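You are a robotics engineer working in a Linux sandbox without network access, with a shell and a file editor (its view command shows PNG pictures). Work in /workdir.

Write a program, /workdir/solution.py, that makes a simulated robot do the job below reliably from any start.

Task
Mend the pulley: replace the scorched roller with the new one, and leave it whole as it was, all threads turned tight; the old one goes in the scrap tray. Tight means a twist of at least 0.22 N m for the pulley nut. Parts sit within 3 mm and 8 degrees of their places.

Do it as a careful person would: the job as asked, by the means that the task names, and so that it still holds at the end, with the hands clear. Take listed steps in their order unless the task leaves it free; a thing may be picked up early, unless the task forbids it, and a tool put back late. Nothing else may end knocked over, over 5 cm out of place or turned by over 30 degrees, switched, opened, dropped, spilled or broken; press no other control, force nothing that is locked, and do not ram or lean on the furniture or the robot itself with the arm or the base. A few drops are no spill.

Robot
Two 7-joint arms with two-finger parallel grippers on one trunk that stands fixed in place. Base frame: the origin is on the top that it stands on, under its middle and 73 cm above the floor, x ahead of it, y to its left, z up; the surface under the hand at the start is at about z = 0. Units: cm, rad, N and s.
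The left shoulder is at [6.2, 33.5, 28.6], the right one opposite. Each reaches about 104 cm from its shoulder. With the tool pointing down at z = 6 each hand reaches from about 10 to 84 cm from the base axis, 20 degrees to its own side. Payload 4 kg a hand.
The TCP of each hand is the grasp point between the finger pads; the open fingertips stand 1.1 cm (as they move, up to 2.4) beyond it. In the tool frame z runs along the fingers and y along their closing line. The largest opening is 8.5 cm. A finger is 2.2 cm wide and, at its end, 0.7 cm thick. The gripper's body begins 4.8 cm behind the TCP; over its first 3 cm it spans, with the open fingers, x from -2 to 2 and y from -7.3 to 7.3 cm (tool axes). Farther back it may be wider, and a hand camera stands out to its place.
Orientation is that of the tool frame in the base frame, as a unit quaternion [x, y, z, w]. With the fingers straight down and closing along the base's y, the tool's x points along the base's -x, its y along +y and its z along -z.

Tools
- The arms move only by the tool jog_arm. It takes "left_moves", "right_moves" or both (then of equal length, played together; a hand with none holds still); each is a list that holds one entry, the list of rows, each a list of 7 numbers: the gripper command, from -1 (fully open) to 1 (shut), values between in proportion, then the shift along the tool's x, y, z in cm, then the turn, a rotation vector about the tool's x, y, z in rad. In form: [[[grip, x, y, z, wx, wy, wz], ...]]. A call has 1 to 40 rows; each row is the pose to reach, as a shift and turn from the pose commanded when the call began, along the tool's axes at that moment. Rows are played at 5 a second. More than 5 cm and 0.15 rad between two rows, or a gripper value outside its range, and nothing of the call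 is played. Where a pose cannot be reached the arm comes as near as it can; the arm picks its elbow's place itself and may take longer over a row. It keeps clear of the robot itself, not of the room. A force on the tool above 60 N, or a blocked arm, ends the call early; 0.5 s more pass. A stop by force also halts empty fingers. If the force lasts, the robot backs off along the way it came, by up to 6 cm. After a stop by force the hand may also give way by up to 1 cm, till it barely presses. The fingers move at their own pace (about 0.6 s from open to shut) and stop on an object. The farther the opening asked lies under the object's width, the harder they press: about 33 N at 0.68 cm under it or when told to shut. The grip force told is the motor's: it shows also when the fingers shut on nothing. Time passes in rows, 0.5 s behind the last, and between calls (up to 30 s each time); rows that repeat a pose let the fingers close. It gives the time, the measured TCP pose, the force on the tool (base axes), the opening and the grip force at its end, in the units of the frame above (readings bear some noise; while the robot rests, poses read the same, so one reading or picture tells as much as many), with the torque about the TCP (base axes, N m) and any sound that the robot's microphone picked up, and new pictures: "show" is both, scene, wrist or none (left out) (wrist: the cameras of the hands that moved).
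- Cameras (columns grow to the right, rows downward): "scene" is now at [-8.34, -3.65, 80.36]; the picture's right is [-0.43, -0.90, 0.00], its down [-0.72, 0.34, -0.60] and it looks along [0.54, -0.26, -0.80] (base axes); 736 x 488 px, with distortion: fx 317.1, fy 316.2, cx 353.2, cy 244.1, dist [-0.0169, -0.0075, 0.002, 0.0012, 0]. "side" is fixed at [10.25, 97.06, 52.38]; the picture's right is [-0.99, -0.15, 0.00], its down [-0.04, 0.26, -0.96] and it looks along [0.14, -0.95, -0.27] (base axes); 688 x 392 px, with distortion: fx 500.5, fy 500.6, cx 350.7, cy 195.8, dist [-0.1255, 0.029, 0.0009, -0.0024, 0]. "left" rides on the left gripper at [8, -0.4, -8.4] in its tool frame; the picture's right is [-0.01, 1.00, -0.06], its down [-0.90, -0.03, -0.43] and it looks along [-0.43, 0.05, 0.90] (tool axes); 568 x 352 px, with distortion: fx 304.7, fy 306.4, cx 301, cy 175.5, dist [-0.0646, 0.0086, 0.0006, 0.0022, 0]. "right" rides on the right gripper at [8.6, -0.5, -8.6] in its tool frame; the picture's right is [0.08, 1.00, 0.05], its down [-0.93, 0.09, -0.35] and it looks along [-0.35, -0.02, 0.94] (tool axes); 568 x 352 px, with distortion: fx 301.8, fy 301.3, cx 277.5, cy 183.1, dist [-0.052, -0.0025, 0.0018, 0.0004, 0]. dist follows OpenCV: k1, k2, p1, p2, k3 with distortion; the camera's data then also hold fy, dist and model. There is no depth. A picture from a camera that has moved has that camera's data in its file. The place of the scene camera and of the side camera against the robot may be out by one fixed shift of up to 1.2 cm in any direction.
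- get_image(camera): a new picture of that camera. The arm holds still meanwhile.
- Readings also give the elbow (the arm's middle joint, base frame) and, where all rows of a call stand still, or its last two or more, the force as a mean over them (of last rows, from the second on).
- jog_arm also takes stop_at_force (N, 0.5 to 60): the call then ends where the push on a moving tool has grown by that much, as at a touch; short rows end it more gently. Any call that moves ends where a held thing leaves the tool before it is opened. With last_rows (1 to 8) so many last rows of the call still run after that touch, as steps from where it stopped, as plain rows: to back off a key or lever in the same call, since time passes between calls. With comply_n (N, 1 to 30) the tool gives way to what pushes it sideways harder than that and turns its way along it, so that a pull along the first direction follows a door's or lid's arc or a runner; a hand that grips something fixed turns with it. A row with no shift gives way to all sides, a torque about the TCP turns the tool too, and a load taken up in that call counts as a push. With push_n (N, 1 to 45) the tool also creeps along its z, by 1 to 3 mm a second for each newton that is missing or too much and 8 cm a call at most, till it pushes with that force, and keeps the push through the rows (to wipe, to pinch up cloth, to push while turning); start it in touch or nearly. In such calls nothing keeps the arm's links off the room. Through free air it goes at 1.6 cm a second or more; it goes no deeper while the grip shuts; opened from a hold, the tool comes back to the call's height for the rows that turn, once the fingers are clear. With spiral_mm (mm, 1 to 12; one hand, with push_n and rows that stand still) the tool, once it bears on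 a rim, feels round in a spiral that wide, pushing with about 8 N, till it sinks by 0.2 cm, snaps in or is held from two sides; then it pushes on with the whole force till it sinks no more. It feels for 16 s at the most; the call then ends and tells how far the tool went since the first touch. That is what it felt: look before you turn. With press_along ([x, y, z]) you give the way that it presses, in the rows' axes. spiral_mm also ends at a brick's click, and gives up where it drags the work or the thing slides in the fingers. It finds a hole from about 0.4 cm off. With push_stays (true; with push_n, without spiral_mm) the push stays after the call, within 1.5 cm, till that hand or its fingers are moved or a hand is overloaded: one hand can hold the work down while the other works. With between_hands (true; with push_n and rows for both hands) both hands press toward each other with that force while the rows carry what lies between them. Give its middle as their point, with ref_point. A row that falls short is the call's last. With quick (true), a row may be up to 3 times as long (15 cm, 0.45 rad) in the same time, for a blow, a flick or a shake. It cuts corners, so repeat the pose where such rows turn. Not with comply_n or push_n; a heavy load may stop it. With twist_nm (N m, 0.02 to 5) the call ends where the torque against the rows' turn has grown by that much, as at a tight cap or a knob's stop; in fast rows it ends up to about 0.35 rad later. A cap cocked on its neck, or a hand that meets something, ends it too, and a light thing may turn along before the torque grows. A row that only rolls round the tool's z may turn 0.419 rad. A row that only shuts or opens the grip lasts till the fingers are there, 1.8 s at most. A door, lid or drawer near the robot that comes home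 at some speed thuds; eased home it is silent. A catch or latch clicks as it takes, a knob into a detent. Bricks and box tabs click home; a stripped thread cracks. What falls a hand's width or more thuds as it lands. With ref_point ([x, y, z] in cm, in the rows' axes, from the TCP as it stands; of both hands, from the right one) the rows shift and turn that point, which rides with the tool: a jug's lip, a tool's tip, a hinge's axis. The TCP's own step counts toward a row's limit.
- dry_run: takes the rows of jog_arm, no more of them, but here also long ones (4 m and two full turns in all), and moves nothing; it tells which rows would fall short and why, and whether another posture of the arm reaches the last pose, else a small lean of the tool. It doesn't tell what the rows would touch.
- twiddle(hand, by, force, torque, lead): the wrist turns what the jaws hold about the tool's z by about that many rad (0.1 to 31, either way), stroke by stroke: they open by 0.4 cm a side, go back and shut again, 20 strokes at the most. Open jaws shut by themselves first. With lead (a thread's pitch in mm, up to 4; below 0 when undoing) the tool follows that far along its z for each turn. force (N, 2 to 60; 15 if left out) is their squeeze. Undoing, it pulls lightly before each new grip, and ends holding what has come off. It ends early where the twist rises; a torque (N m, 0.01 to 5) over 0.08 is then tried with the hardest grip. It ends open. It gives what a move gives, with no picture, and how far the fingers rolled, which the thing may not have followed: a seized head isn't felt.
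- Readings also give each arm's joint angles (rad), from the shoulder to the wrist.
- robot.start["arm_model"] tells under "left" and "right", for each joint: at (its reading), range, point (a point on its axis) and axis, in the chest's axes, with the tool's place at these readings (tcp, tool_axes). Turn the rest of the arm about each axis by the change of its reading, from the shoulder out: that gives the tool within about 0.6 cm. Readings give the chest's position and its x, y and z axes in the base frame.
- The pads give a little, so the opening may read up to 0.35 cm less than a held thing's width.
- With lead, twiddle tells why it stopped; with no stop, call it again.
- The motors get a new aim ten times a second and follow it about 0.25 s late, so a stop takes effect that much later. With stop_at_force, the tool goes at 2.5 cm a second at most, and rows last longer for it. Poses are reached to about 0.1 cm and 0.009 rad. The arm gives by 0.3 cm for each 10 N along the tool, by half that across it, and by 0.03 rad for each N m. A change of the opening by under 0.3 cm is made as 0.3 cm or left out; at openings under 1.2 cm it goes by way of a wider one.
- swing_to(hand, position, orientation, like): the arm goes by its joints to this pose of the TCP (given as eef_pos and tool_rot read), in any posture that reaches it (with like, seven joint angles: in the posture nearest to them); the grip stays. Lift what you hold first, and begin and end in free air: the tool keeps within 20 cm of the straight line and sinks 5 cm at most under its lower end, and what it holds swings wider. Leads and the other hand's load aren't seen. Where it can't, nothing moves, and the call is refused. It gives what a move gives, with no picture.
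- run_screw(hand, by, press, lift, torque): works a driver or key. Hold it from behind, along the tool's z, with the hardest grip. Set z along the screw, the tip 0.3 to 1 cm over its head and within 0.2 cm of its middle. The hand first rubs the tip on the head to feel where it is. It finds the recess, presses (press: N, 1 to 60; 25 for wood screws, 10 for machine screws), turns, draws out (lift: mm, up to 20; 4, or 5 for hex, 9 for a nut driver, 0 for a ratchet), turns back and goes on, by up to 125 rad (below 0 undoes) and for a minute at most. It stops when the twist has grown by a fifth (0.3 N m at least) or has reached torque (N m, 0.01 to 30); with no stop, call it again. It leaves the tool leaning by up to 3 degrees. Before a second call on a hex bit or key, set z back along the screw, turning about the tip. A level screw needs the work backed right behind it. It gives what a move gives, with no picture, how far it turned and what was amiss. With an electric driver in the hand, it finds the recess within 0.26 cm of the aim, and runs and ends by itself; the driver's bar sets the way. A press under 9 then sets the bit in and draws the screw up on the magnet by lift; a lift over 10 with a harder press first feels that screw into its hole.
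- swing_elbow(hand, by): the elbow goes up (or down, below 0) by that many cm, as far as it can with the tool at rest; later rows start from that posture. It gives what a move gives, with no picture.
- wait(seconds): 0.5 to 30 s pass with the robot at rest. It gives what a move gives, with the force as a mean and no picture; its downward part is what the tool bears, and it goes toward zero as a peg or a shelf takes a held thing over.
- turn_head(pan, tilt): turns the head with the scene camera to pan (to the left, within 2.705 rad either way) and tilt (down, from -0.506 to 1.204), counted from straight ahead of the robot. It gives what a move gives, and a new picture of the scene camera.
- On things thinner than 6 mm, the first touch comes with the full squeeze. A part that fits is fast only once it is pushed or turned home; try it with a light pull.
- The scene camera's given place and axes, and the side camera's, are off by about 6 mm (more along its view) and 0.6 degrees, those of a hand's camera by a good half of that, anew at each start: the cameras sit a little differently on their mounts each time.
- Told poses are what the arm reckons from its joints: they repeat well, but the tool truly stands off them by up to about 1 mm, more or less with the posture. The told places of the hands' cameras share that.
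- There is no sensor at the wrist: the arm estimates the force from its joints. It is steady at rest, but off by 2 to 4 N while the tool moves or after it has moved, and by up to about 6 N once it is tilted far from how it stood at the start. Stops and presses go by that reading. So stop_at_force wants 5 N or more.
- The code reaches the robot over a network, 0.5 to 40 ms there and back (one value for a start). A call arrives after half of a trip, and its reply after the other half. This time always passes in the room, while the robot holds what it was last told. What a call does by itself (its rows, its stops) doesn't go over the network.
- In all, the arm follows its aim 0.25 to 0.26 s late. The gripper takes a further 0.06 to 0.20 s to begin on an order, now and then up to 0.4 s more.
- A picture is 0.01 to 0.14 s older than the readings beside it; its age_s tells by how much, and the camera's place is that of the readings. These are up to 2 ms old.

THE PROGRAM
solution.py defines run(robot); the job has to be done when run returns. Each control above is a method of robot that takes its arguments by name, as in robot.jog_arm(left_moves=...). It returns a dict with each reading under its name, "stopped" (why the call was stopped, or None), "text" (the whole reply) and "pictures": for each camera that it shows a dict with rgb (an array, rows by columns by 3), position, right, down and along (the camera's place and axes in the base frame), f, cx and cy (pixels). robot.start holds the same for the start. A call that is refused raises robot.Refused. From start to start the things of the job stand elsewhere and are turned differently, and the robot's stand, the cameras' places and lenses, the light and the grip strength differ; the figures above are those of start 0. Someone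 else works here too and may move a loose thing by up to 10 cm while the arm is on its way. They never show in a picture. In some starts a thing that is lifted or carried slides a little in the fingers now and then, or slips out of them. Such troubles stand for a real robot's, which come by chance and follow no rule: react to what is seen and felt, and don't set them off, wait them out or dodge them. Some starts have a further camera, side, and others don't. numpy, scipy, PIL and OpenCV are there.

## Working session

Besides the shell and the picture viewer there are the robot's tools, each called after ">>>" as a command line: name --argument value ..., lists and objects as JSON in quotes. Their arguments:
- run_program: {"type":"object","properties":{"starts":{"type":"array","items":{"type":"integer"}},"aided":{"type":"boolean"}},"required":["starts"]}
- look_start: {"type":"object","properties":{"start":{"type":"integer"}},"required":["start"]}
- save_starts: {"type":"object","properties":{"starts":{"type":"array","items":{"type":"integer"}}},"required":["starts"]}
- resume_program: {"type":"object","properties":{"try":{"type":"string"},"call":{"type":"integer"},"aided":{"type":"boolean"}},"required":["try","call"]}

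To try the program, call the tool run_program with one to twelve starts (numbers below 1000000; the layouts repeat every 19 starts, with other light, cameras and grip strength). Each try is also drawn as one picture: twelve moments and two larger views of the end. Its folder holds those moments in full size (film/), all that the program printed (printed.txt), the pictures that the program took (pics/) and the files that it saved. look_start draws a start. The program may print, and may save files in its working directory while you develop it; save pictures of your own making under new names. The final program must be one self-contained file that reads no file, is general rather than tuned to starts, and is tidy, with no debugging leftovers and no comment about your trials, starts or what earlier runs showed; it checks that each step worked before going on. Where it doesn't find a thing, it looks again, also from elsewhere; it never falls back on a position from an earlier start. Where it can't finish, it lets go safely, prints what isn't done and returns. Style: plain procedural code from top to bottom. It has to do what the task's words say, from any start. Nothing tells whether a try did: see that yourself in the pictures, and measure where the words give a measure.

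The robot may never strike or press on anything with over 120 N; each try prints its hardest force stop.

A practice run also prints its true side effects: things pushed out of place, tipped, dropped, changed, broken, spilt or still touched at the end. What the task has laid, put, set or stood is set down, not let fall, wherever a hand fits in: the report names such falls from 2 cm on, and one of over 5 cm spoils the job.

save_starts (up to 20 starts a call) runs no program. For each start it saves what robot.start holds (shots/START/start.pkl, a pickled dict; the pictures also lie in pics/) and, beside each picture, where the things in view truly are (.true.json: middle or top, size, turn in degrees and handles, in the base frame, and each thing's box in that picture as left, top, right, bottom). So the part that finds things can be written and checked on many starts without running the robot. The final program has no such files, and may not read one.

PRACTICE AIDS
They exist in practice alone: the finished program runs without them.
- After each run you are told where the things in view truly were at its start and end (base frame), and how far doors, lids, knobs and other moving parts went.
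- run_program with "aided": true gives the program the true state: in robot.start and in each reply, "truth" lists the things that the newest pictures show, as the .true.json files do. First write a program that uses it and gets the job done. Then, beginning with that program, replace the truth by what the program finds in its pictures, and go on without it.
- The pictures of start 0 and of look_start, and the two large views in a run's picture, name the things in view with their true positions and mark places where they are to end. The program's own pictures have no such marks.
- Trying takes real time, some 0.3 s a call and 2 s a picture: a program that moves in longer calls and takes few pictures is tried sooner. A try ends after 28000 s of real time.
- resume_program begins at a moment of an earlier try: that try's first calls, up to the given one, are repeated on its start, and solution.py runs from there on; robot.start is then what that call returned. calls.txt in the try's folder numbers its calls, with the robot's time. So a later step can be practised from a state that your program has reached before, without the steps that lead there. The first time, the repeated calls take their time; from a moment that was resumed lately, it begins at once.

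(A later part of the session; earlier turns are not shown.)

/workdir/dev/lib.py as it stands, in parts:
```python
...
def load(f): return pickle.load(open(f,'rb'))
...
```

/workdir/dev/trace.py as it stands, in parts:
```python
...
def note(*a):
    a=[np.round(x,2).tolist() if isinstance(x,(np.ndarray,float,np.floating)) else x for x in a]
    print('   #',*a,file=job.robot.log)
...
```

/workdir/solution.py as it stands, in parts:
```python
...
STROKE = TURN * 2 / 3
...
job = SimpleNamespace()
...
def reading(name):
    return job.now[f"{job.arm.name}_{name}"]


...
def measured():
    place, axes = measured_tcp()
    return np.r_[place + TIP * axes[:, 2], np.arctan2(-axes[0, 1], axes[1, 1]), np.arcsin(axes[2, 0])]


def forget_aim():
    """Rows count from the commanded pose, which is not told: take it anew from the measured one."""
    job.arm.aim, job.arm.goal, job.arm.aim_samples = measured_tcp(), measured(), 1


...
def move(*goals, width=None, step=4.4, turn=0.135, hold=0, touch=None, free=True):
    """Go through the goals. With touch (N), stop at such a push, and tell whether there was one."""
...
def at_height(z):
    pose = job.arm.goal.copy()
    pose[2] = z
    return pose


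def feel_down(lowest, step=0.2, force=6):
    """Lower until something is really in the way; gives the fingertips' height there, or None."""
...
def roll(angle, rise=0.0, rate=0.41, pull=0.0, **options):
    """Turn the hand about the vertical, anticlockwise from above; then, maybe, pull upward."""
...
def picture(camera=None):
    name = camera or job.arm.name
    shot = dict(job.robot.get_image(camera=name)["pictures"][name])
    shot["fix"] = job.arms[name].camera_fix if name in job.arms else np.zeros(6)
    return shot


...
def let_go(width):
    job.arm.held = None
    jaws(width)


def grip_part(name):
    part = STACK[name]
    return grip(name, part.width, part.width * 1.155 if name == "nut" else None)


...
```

```bash
cd /workdir && grep -v TRUE runs/015_start24/trace.txt | sed 's/<take_off//; s/<unscrew//; s/<grip_part//' | cut -c1-150 | sed -n '1,26p;58,80p'
```

```text
1 3.1 r rest_arm<find_pulley [33.11 -53.60 38.00] -20.5 F -2.2 1.6 1.5 T 0.16 w 8.52 0 q1.1 -0.1 -2.7 e70  
2 4.6 l go_aloft<find_pulley [36.18 -8.00 35.33] 0.1 F 0.8 1.2 0.9 T 0.01 w 8.52 0 q-0.0 -0.2 2.3 e62  
3 PIC p003_find_pulley_survey.pkl
4 11.1 l survey [34.63 -7.43 18.00] -144.6 F 1.3 1.4 -0.1 T -0.07 w 8.52 0 q0.8 -0.5 -1.2 e63  
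5 PIC p005_survey.pkl
6 16.5 l survey [34.69 -7.46 18.00] 35.2 F 1.3 0.5 0.3 T 0.1 w 8.52 0 q0.0 -0.0 1.6 e65  
7 PIC p007_survey.pkl
8 17.9 l survey [34.93 -7.07 15.11] 35.7 F -0.2 1.3 1.5 T -0.14 w 0.0 35 q0.0 -0.0 1.6 e64  
9 18.6 l survey [34.98 -7.21 13.60] 35.7 F 0.3 0.4 1.5 T -0.11 w 0.0 36 q0.0 0.0 1.6 e64  
10 20.7 l feel_down<survey [34.90 -7.15 12.70] 35.7 F 0.7 1.7 1.6 T -0.02 w 0.0 36 q0.0 0.0 1.6 e64 the force on the tool changed by as much as was as
11 21.6 l feel_down<survey [34.91 -7.16 12.70] 35.7 F 0.1 2.5 4.8 T -0.01 w 0.0 36 q-0.0 0.0 1.6 e64  
12 22.3 l survey [34.97 -7.12 13.68] 35.7 F 1.1 1.8 -0.9 T -0.19 w 0.0 36 q-0.0 0.0 1.6 e64  
   # survey [34.94, -7.17] 12.7 42.16 1.01 [0.17, 0.18, -0.14] [30.94, 7.33] [41.69, 4.83] [41.19, 11.08] [22.94, -12.17] [15.19, -7.17]
13 24.6 l travel [34.96 -7.21 13.69] 6.0 F 0.7 1.2 0.0 T 0.02 w 3.28 0 q-0.2 0.1 2.0 e64  
14 25.3 l unscrew [34.94 -7.18 11.88] 6.0 F -0.3 0.1 -0.6 T 0.03 w 3.28 0 q-0.1 0.1 2.0 e63  
15 26.2 l jaws<grip [34.92 -7.20 11.86] 5.8 F -0.1 -1.4 -0.5 T 0.02 w 2.16 45 q-0.1 0.1 2.0 e63  
16 30.3 l roll [34.91 -7.23 11.97] -114.0 F 0.8 -1.1 1.0 T 0.07 w 2.16 45 q1.3 -0.9 -1.3 e54  
17 31.2 l unscrew [34.90 -7.23 11.97] -114.1 F 2.0 -2.1 -4.7 T 0.05 w 2.16 45 q1.3 -0.9 -1.3 e53  
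18 31.9 l unscrew [34.90 -7.22 11.97] -114.1 F 0.6 -1.0 0.9 T 0.06 w 2.16 45 q1.3 -0.9 -1.3 e53  
19 32.9 l jaws<let_go [34.97 -7.12 11.99] -114.1 F 1.6 1.0 1.2 T -0.04 w 3.32 0 q1.3 -0.9 -1.3 e53  
20 36.7 l roll [34.98 -7.16 11.95] 5.7 F 2.2 -0.9 0.7 T 0.06 w 3.32 0 q-1.3 1.0 1.3 e52  
21 37.4 l unscrew [34.95 -7.16 11.94] 5.8 F 2.1 -0.6 1.0 T 0.04 w 3.32 0 q-1.3 1.0 1.3 e52  
22 38.5 l jaws<grip [34.95 -7.22 11.95] 5.8 F 2.3 -2.4 0.7 T 0.09 w 2.16 45 q-1.3 1.0 1.3 e52  
23 43.0 l roll [34.92 -7.23 12.05] -114.3 F 1.2 -0.2 0.0 T -0.06 w 2.16 45 q1.2 -0.9 -1.4 e55  
24 43.9 l unscrew [34.91 -7.22 12.05] -114.4 F 2.2 -2.8 -6.2 T -0.08 w 2.16 45 q1.2 -0.9 -1.4 e55  
25 44.6 l unscrew [34.91 -7.22 12.05] -114.4 F 0.8 -1.7 -0.1 T -0.08 w 2.16 45 q1.2 -0.9 -1.4 e55  
57 100.2 l jaws<grip [34.90 -7.19 12.30] 5.7 F 3.8 1.7 0.1 T 0.08 w 1.88 45 q-1.2 0.9 1.4 e53  
58 103.9 l roll [34.90 -7.21 12.38] -114.0 F 0.4 3.0 1.0 T -0.08 w 1.88 45 q1.3 -0.9 -1.3 e53  
59 104.8 l unscrew [34.90 -7.22 12.38] -114.3 F 1.6 1.0 -7.0 T -0.07 w 1.88 45 q1.3 -0.9 -1.3 e53  
60 105.5 l unscrew [34.90 -7.22 12.38] -114.3 F -0.2 2.1 1.0 T -0.08 w 1.88 44 q1.3 -0.9 -1.3 e53  
61 106.7 l jaws<let_go [34.90 -7.22 12.39] -114.3 F -0.1 1.1 1.1 T -0.14 w 3.32 0 q1.3 -0.9 -1.3 e53  
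62 110.3 l roll [34.95 -7.24 12.38] 5.5 F 2.2 0.2 1.8 T -0.03 w 3.32 0 q-1.3 0.9 1.4 e53  
63 111.1 l unscrew [34.92 -7.24 12.22] 5.8 F 2.4 0.5 2.0 T 0.11 w 3.32 0 q-1.3 0.9 1.3 e53  
64 112.2 l jaws<grip [34.91 -7.21 12.21] 5.8 F 2.4 1.9 1.9 T 0.05 w 1.88 45 q-1.3 0.9 1.3 e53  
65 115.9 l roll [34.92 -7.24 12.42] -114.0 F 0.9 0.7 0.3 T 0.17 w 1.88 45 q1.2 -0.9 -1.4 e55  
66 116.8 l unscrew [34.91 -7.20 12.77] -114.2 F 2.3 1.0 0.3 T 0.1 w 1.88 45 q1.2 -0.9 -1.4 e55  
67 117.8 l take_off [34.93 -7.17 14.23] -114.2 F 1.6 1.4 -0.3 T -0.06 w 1.88 45 q1.3 -0.8 -1.4 e56  
68 PIC p068_take_off.pkl
69 121.2 l travel<set_down [41.67 4.84 1.82] -105.1 F 1.2 1.1 1.7 T -0.06 w 1.88 45 q1.1 -1.1 -1.1 e51  
70 123.2 l feel_down<set_down [41.71 4.78 1.04] -105.0 F 1.5 1.6 2.5 T -0.02 w 1.88 45 q1.1 -1.1 -1.1 e51 the force on the tool changed by as much as 
71 124.1 l feel_down<set_down [41.72 4.78 1.04] -105.0 F 0.3 2.1 6.9 T -0.01 w 1.88 45 q1.1 -1.1 -1.1 e51  
72 124.8 l set_down [41.72 4.78 1.04] -105.0 F 1.4 1.4 2.4 T -0.04 w 1.88 45 q1.1 -1.1 -1.1 e51  
73 125.7 l jaws<let_go [41.72 4.78 1.04] -105.0 F 1.6 1.5 2.2 T -0.05 w 3.32 0 q1.1 -1.1 -1.1 e51  
74 PIC p074_take_off.pkl
```

```bash
cd /workdir && cat > dev/resume.py <<'E'

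def shoulder(hand=None): return np.array([6.2,33.5 if (hand or job.arm.name)=='left' else -33.5])
def restore(robot,folder,pic=None,held=None,width=None):
    import pickle,glob
    vars(job).update(pickle.load(open('/workdir/runs/'+folder+'/job.pkl','rb')))
    if pic: vars(job).update(pickle.load(open(glob.glob('/workdir/runs/%s/p%03d*'%(folder,pic))[0],'rb'))['state'])
    job.robot,job.now=robot,robot.start; forget_aim()
    job.arm.held=held; job.arm.held_width=reading('opening'); job.arm.width=0 if held else reading('opening')
E
cat > dev/x1.py <<'E'
def run(robot):
    restore(robot,'015_start24',68,'nut')
    move([*job.centre,job.top+0.8,job.arm.goal[3]])
    h=feel_down(job.top-1.2); note('rest',h,job.top-h)
    move(at_height(h-0.12),free=False)
    for i in range(14):
        z=measured()[2]
        slow=z<job.top-0.85
        st=roll(-STROKE,-0.1,rate=0.08 if slow else 0.41,twist_nm=0.4 if slow else 0.6)
        z=measured()[2]
        if st:
            job.now=robot.wait(seconds=0.5); picture(); break
        let_go(3.3); picture(); move(at_height(z),free=False); roll(STROKE); grip_part('nut'); 
        if i<2: move(at_height(measured()[2]-0.12),free=False)
E
cat > exp.sh <<'E'
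#!/bin/bash
cd /workdir; cat src/[0-8]*.py dev/resume.py dev/$1.py dev/trace.py > solution.py; python -m py_compile solution.py
E
chmod +x exp.sh; ./exp.sh x1; sed -n 66,69p runs/015_start24/calls.txt | cut -c1-100
```

```text
66 116.8 s jog_arm
67 117.8 s jog_arm
68 117.8 s get_image
69 121.2 s jog_arm
```

>>> resume_program --try "runs/015_start24" --call 68 --aided true

```text
start 24: the program crashed; ended at 176 s after 37 calls; force stops 0; side effects: va nut is still touched; picture: runs/016_start24/film.png
truly, at the start (base frame, cm): roller middle [37.7, -4.8, 6.0], turned 42.0 degrees; roller middle [34.2, -3.7, 6.0], turned 102.0 degrees; roller middle [28.5, -24.2, 1.6], turned 101.0 degrees; ramp plate middle [34.9, -7.2, 8.0], turned -78.0 degrees; starter dog middle [35.0, -7.2, 10.3], turned -78.0 degrees; bronze spacer middle [35.0, -7.2, 9.3], turned -78.0 degrees; thrust washer middle [35.0, -7.2, 11.0], turned -78.0 degrees; pulley nut middle [35.0, -7.2, 11.8], turned -78.0 degrees; scrap tray top [38.9, -22.5, 1.0], turned 117.0 degrees; welding rod box middle [35.4, -45.1, 8.1], turned 179.0 degrees; pulley leaflet middle [59.4, -8.5, 12.5], turned -95.0 degrees; sliding sheave middle [35.0, -7.2, 6.7], turned -78.0 degrees; heat paint can middle [62.2, 24.7, 9.6], turned 46.0 degrees; pulley board middle [33.5, -7.5, 0.1], turned -96.0 degrees; scrap tray middle [38.9, -22.5, 1.7], turned 117.0 degrees
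truly, at the end (base frame, cm): roller middle [37.7, -4.8, 6.0], turned 42.0 degrees; roller middle [34.2, -3.7, 6.0], turned 102.0 degrees; roller middle [28.5, -24.3, 1.6], turned 101.0 degrees; ramp plate middle [34.9, -7.3, 8.0], turned -78.0 degrees; starter dog middle [34.9, -7.2, 10.3], turned -78.0 degrees; bronze spacer middle [34.9, -7.2, 9.3], turned -78.0 degrees; thrust washer middle [34.9, -7.2, 11.0], turned -78.0 degrees; pulley nut middle [34.9, -7.2, 12.0], turned -54.0 degrees; scrap tray top [38.9, -22.5, 1.0], turned 117.0 degrees; sliding sheave middle [34.9, -7.2, 6.7], turned -78.0 degrees; pulley board middle [33.5, -7.5, 0.1], turned -96.0 degrees; scrap tray middle [38.9, -22.5, 1.7], turned 117.0 degrees; pulley leaflet middle [59.4, -8.5, 12.5], turned -95.0 degrees; welding rod box middle [35.4, -45.1, 8.1], turned 179.0 degrees; heat paint can middle [62.2, 24.7, 9.6], turned 46.0 degrees
Traceback (most recent call last):
  File "solution.py", line 908, in run
    try: _run(_Spy(robot))
         ~~~~^^^^^^^^^^^^^
  File "solution.py", line 858, in run
    st=roll(-STROKE,-0.1,rate=0.08 if slow else 0.41,twist_nm=0.4 if slow else 0.6)
  File "solution.py", line 250, in roll
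    stopped = jog([[float(value) for value in row] for row in rows], **options)
  File "solution.py", line 181, in jog
    job.now = job.robot.jog_arm(**{f"{arm.name}_moves": [rows]}, **options)
              ~~~~~~~~~~~~~~~~~^^^^^^^^^^^^^^^^^^^^^^^^^^^^^^^^^^^^^^^^^^^^
  File "solution.py", line 881, in g
    r=f(**kw); who=_who()
Refused: the rows must be a list of 1 to 40 entries
```

```bash
cd /workdir && grep -E "roll|#|nut" runs/016_start24/trace.txt | grep -v "w 3.3" | cut -c1-100; tail -1 runs/016_start24/calls.txt; cat > dev/x1.py <<'E'
def run(robot):
    restore(robot,'016_start24',None,'nut')
    n=0
    for i in range(4):
        for j in range(2):
            st=roll(-STROKE/2,-0.05,rate=0.06,twist_nm=0.25)
            if st: break
        z=measured()[2]
        if st:
            picture()
            for j in range(12):
                roll(-0.03); picture()
            break
        let_go(3.3); picture(); move(at_height(z),free=False); roll(STROKE); grip_part('nut'); 
E
./exp.sh x1
```

```text
   # rest 12.29 0.41
5 125.9 l roll [34.90 -7.22 12.20] 5.7 F -1.0 2.0 4.2 T -0.12 w 1.88 45 q-1.2 0.9 1.4 e54  
      TRUE roller [28.5, -24.3, 1.6] 101.0 6
      TRUE pulley nut [34.9, -7.2, 12.4] -174.0 0
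12 137.7 l roll [34.91 -7.20 12.08] 5.6 F -0.4 2.9 2.9 T 0.09 w 1.88 45 q-1.2 0.9 1.4 e53  
      TRUE pulley nut [34.9, -7.2, 12.3] -54.0 0
19 148.6 l roll [34.94 -7.21 11.98] 5.6 F 0.0 0.8 2.3 T 0.06 w 1.88 45 q-1.2 0.9 1.4 e53  
      TRUE pulley nut [34.9, -7.2, 12.2] 66.0 0
25 158.8 l roll [34.85 -7.22 11.91] 5.6 F 0.8 1.6 0.7 T 0.07 w 1.88 45 q-1.2 0.9 1.4 e53  
      TRUE pulley nut [34.9, -7.2, 12.1] -174.0 0
31 169.0 l roll [34.95 -7.23 11.80] 5.6 F 0.7 2.0 0.6 T -0.23 w 1.88 45 q-1.2 0.9 1.4 e53  
      TRUE pulley nut [34.9, -7.2, 12.0] -54.0 0
104 175.6 s jog_arm
```

>>> resume_program --try "runs/016_start24" --call 104 --aided true

```text
start 24: the program ran to its end; ended at 185 s after 26 calls; force stops 0; side effects: va nut is still touched; picture: runs/017_start24/film.png
truly, at the start (base frame, cm): roller middle [37.7, -4.8, 6.0], turned 42.0 degrees; roller middle [34.2, -3.7, 6.0], turned 102.0 degrees; roller middle [28.5, -24.2, 1.6], turned 101.0 degrees; ramp plate middle [34.9, -7.2, 8.0], turned -78.0 degrees; starter dog middle [35.0, -7.2, 10.3], turned -78.0 degrees; bronze spacer middle [35.0, -7.2, 9.3], turned -78.0 degrees; thrust washer middle [35.0, -7.2, 11.0], turned -78.0 degrees; pulley nut middle [35.0, -7.2, 11.8], turned -78.0 degrees; scrap tray top [38.9, -22.5, 1.0], turned 117.0 degrees; welding rod box middle [35.4, -45.1, 8.1], turned 179.0 degrees; pulley leaflet middle [59.4, -8.5, 12.5], turned -95.0 degrees; sliding sheave middle [35.0, -7.2, 6.7], turned -78.0 degrees; heat paint can middle [62.2, 24.7, 9.6], turned 46.0 degrees; pulley board middle [33.5, -7.5, 0.1], turned -96.0 degrees; scrap tray middle [38.9, -22.5, 1.7], turned 117.0 degrees
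truly, at the end (base frame, cm): roller middle [37.7, -4.8, 6.0], turned 42.0 degrees; roller middle [34.2, -3.7, 6.0], turned 102.0 degrees; roller middle [28.5, -24.3, 1.6], turned 101.0 degrees; ramp plate middle [34.9, -7.3, 8.0], turned -78.0 degrees; starter dog middle [34.9, -7.2, 10.3], turned -78.0 degrees; bronze spacer middle [34.9, -7.2, 9.3], turned -78.0 degrees; thrust washer middle [34.9, -7.2, 11.0], turned -78.0 degrees; pulley nut middle [34.9, -7.2, 12.0], turned -77.0 degrees; scrap tray top [38.9, -22.5, 1.0], turned 117.0 degrees; sliding sheave middle [34.9, -7.2, 6.7], turned -78.0 degrees; pulley board middle [33.5, -7.5, 0.1], turned -96.0 degrees; scrap tray middle [38.9, -22.5, 1.7], turned 117.0 degrees; pulley leaflet middle [59.4, -8.5, 12.5], turned -95.0 degrees; welding rod box middle [35.4, -45.1, 8.1], turned 179.0 degrees; heat paint can middle [62.2, 24.7, 9.6], turned 46.0 degrees
real 32 s, cpu 1
```

```bash
cd /workdir && grep -E "l roll|#|nut|sheave" runs/017_start24/trace.txt | grep -v "w 3.3" | sed 's/q.*e5.//' | cut -c1-170
```

```text
1 176.5 l roll [34.89 -7.30 11.79] -116.2 F -0.6 -0.7 0.8 T -0.2 w 1.88 44  the torque grew by the amount asked; the commanded 
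      TRUE pulley nut [34.9, -7.2, 12.0] -56.0 0
      TRUE sliding sheave [34.9, -7.2, 6.7] -78.0 0
3 177.2 l roll [34.89 -7.30 11.79] -117.9 F -0.6 0.1 1.1 T -0.12 w 1.88 45   
5 178.0 l roll [34.89 -7.30 11.79] -119.6 F -0.8 0.3 1.4 T -0.07 w 1.88 44   
      TRUE pulley nut [34.9, -7.2, 12.0] -60.0 0
7 178.7 l roll [34.87 -7.30 11.79] -121.4 F -0.8 0.6 1.6 T -0.25 w 1.88 45   
9 179.5 l roll [34.87 -7.30 11.79] -123.0 F -0.5 1.5 2.8 T 0.0 w 1.88 45   
      TRUE pulley nut [34.9, -7.2, 12.0] -63.0 0
11 180.2 l roll [34.87 -7.29 11.79] -124.8 F -0.3 1.1 1.6 T -0.04 w 1.88 44   
13 181.0 l roll [34.87 -7.29 11.79] -126.3 F -0.5 1.1 1.7 T 0.0 w 1.88 45   
      TRUE pulley nut [34.9, -7.2, 12.0] -67.0 0
15 181.7 l roll [34.87 -7.29 11.79] -128.2 F 0.4 0.9 1.5 T 0.16 w 1.88 44   
17 182.5 l roll [34.88 -7.29 11.78] -129.8 F 0.7 1.6 1.6 T 0.04 w 1.88 45   
      TRUE pulley nut [34.9, -7.2, 12.0] -70.0 0
19 183.2 l roll [34.87 -7.29 11.78] -131.6 F 0.7 1.2 1.9 T 0.03 w 1.88 45   
21 183.9 l roll [34.87 -7.28 11.78] -133.3 F 1.2 1.2 1.3 T -0.22 w 1.88 45   
      TRUE pulley nut [34.9, -7.2, 12.0] -74.0 0
23 184.7 l roll [34.86 -7.28 11.78] -135.0 F 1.1 1.3 1.6 T -0.07 w 1.88 45   
25 185.4 l roll [34.87 -7.28 11.78] -136.7 F 1.2 1.9 1.2 T -0.05 w 1.88 44   
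      TRUE pulley nut [34.9, -7.2, 12.0] -77.0 0
```

```bash
cd /workdir && sed -i 's/rate=0.06,twist_nm=0.25/rate=0.06,twist_nm=0.5/; s/range(12)/range(10)/' dev/x1.py && ./exp.sh x1
```

```text
(no output)
```

>>> resume_program --try "runs/016_start24" --call 104 --aided true

```text
start 24: the program ran to its end; ended at 244 s after 37 calls; force stops 0; side effects: va nut is still touched; picture: runs/018_start24/film.png
truly, at the start (base frame, cm): roller middle [37.7, -4.8, 6.0], turned 42.0 degrees; roller middle [34.2, -3.7, 6.0], turned 102.0 degrees; roller middle [28.5, -24.2, 1.6], turned 101.0 degrees; ramp plate middle [34.9, -7.2, 8.0], turned -78.0 degrees; starter dog middle [35.0, -7.2, 10.3], turned -78.0 degrees; bronze spacer middle [35.0, -7.2, 9.3], turned -78.0 degrees; thrust washer middle [35.0, -7.2, 11.0], turned -78.0 degrees; pulley nut middle [35.0, -7.2, 11.8], turned -78.0 degrees; scrap tray top [38.9, -22.5, 1.0], turned 117.0 degrees; welding rod box middle [35.4, -45.1, 8.1], turned 179.0 degrees; pulley leaflet middle [59.4, -8.5, 12.5], turned -95.0 degrees; sliding sheave middle [35.0, -7.2, 6.7], turned -78.0 degrees; heat paint can middle [62.2, 24.7, 9.6], turned 46.0 degrees; pulley board middle [33.5, -7.5, 0.1], turned -96.0 degrees; scrap tray middle [38.9, -22.5, 1.7], turned 117.0 degrees
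truly, at the end (base frame, cm): roller middle [37.6, -4.8, 6.0], turned 42.0 degrees; roller middle [34.2, -3.7, 6.0], turned 102.0 degrees; roller middle [28.5, -24.3, 1.6], turned 101.0 degrees; ramp plate middle [34.9, -7.3, 8.0], turned -79.0 degrees; starter dog middle [34.9, -7.2, 10.2], turned -81.0 degrees; bronze spacer middle [34.9, -7.2, 9.3], turned -80.0 degrees; thrust washer middle [34.9, -7.2, 10.9], turned -83.0 degrees; pulley nut middle [34.9, -7.2, 11.8], turned -4.0 degrees; scrap tray top [38.9, -22.5, 1.0], turned 117.0 degrees; sliding sheave middle [34.9, -7.2, 6.7], turned -78.0 degrees; pulley board middle [33.5, -7.5, 0.1], turned -96.0 degrees; scrap tray middle [38.9, -22.5, 1.7], turned 117.0 degrees; pulley leaflet middle [59.4, -8.5, 12.5], turned -95.0 degrees; welding rod box middle [35.4, -45.1, 8.1], turned 179.0 degrees; heat paint can middle [62.2, 24.7, 9.6], turned 46.0 degrees
real 183 s, cpu 1
```

```bash
cd /workdir && grep -E "l roll|#|nut|sheave" runs/018_start24/trace.txt | grep -v "w 3.3" | sed 's/q.*e[56].//' | cut -c1-170
```

```text
1 187.9 l roll [34.88 -7.17 11.74] 125.7 F 1.0 3.2 0.8 T -0.03 w 1.88 45   
2 195.4 l roll [34.95 -7.23 11.70] 5.7 F 2.0 -0.3 0.8 T -0.18 w 1.88 45   
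      TRUE pulley nut [34.9, -7.3, 11.9] 66.0 0
      TRUE sliding sheave [34.9, -7.3, 6.7] -78.0 0
8 209.9 l roll [34.92 -7.29 11.65] 125.7 F 5.4 -0.1 2.4 T 0.02 w 1.88 45   
9 217.4 l roll [34.83 -7.22 11.60] 5.7 F 0.0 1.4 1.4 T -0.11 w 1.88 45   
      TRUE pulley nut [34.9, -7.3, 11.9] -174.0 0
15 232.1 l roll [34.92 -7.30 11.62] 125.5 F 1.0 1.5 1.2 T 0.01 w 1.88 45   
16 236.9 l roll [34.88 -7.25 11.60] 61.8 F -0.3 1.1 0.9 T -0.16 w 1.92 44  the torque grew by the amount asked; the commanded 
      TRUE pulley nut [34.9, -7.2, 11.8] 3.0 0
18 237.7 l roll [34.88 -7.25 11.60] 61.1 F -0.7 0.8 0.9 T 0.34 w 1.92 45   
20 238.4 l roll [34.88 -7.22 11.59] 59.7 F -0.1 0.3 -0.2 T 0.47 w 1.92 45   
22 239.2 l roll [34.88 -7.21 11.59] 57.9 F 0.7 0.8 0.3 T 0.32 w 1.96 45   
      TRUE pulley nut [34.9, -7.2, 11.8] 0.0 0
24 239.9 l roll [34.88 -7.21 11.59] 56.2 F 0.8 1.0 0.4 T 0.37 w 1.96 45   
26 240.7 l roll [34.88 -7.21 11.58] 54.6 F -0.3 1.1 0.7 T 0.56 w 1.96 44   
28 241.4 l roll [34.87 -7.23 11.58] 52.8 F 0.6 3.0 0.9 T 0.35 w 2.0 44   
30 242.2 l roll [34.86 -7.25 11.58] 50.9 F -0.5 1.7 2.1 T 0.45 w 2.0 44   
      TRUE pulley nut [34.9, -7.2, 11.8] -3.0 0
32 242.9 l roll [34.86 -7.24 11.58] 49.5 F 0.1 1.5 2.7 T 0.45 w 2.04 45   
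34 243.6 l roll [34.87 -7.23 11.58] 47.4 F 1.1 1.5 1.3 T 0.48 w 2.04 44   
36 244.4 l roll [34.87 -7.24 11.57] 45.8 F 1.9 1.1 0.9 T 0.45 w 2.04 45   
```

```bash
cd /workdir && tail -1 runs/018_start24/calls.txt; cat > dev/x1.py <<'E'
def run(robot):
    restore(robot,'018_start24',None,'nut')
    o=[]
    for j in range(24):
        roll(-0.05); o.append((reading('ft_torque')[2],reading('opening')))
        if j%6==5: picture()
    print(o)
    let_go(3.3); roll(1.5)
    r=robot.twiddle(hand='left',by=1.0,force=30,torque=0.3,lead=1.5); print(r['stopped']); picture()
E
./exp.sh x1
```

```text
141 244.4 s get_image
```

>>> resume_program --try "runs/018_start24" --call 141 --aided true

```text
start 24: the program ran to its end; ended at 278 s after 32 calls; force stops 0; side effects: the hand isn't clear of va dog; picture: runs/019_start24/film.png
truly, at the start (base frame, cm): roller middle [37.7, -4.8, 6.0], turned 42.0 degrees; roller middle [34.2, -3.7, 6.0], turned 102.0 degrees; roller middle [28.5, -24.2, 1.6], turned 101.0 degrees; ramp plate middle [34.9, -7.2, 8.0], turned -78.0 degrees; starter dog middle [35.0, -7.2, 10.3], turned -78.0 degrees; bronze spacer middle [35.0, -7.2, 9.3], turned -78.0 degrees; thrust washer middle [35.0, -7.2, 11.0], turned -78.0 degrees; pulley nut middle [35.0, -7.2, 11.8], turned -78.0 degrees; scrap tray top [38.9, -22.5, 1.0], turned 117.0 degrees; welding rod box middle [35.4, -45.1, 8.1], turned 179.0 degrees; pulley leaflet middle [59.4, -8.5, 12.5], turned -95.0 degrees; sliding sheave middle [35.0, -7.2, 6.7], turned -78.0 degrees; heat paint can middle [62.2, 24.7, 9.6], turned 46.0 degrees; pulley board middle [33.5, -7.5, 0.1], turned -96.0 degrees; scrap tray middle [38.9, -22.5, 1.7], turned 117.0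 degrees
truly, at the end (base frame, cm): roller middle [37.6, -4.8, 6.0], turned 42.0 degrees; roller middle [34.2, -3.7, 6.0], turned 102.0 degrees; roller middle [28.5, -24.3, 1.6], turned 101.0 degrees; ramp plate middle [34.9, -7.3, 8.0], turned -79.0 degrees; starter dog middle [34.9, -7.2, 10.2], turned -83.0 degrees; bronze spacer middle [34.9, -7.2, 9.3], turned -81.0 degrees; thrust washer middle [34.9, -7.2, 10.9], turned -86.0 degrees; pulley nut middle [34.9, -7.2, 11.8], turned -8.0 degrees; scrap tray top [38.9, -22.5, 1.0], turned 117.0 degrees; sliding sheave middle [34.9, -7.2, 6.7], turned -78.0 degrees; pulley board middle [33.5, -7.5, 0.1], turned -96.0 degrees; scrap tray middle [38.9, -22.5, 1.7], turned 117.0 degrees; pulley leaflet middle [59.4, -8.5, 12.5], turned -95.0 degrees; welding rod box middle [35.4, -45.1, 8.1], turned 179.0 degrees; heat paint can middle [62.2, 24.7, 9.6], turned 46.0 degrees
[(0.21, 2.08), (0.43, 2.12), (0.31, 2.16), (0.24, 2.16), (0.32, 2.16), (0.1, 2.2), (0.02, 2.2), (0.01, 2.2), (0.08, 2.2), (-0.04, 2.16), (-0.07, 2.16), (-0.08, 2.12), (-0.13, 2.08), (-0.34, 2.08), (-0.29, 2.0), (-0.5, 1.96), (-0.27, 1.92), (0.25, 1.92), (0.3, 1.96), (0.38, 1.96), (0.72, 2.04), (0.4, 2.08), (0.53, 2.08), (0.14, 2.12)]
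the twist at the wrist rose to the torque asked for
real 92 s, cpu 1
```

```bash
cd /workdir && grep -E "nut|sheave|ound|rack" runs/019_start24/trace.txt | cut -c1-270;  grep -v TRUE runs/019_start24/trace.txt | tail -2
```

```text
      TRUE pulley nut [34.9, -7.2, 11.8] -6.0 0
      TRUE sliding sheave [34.9, -7.2, 6.7] -78.0 0
31 278.4 l  [34.89 -7.22 11.57] 51.2 F 2.1 0.9 1.3 T -0.13 w 3.12 0 q1.0 -0.7 1.9 e58 the twist at the wrist rose to the torque asked fo fingers rolled: 0.192 / strokes: 2
32 PIC p032_.pkl
```

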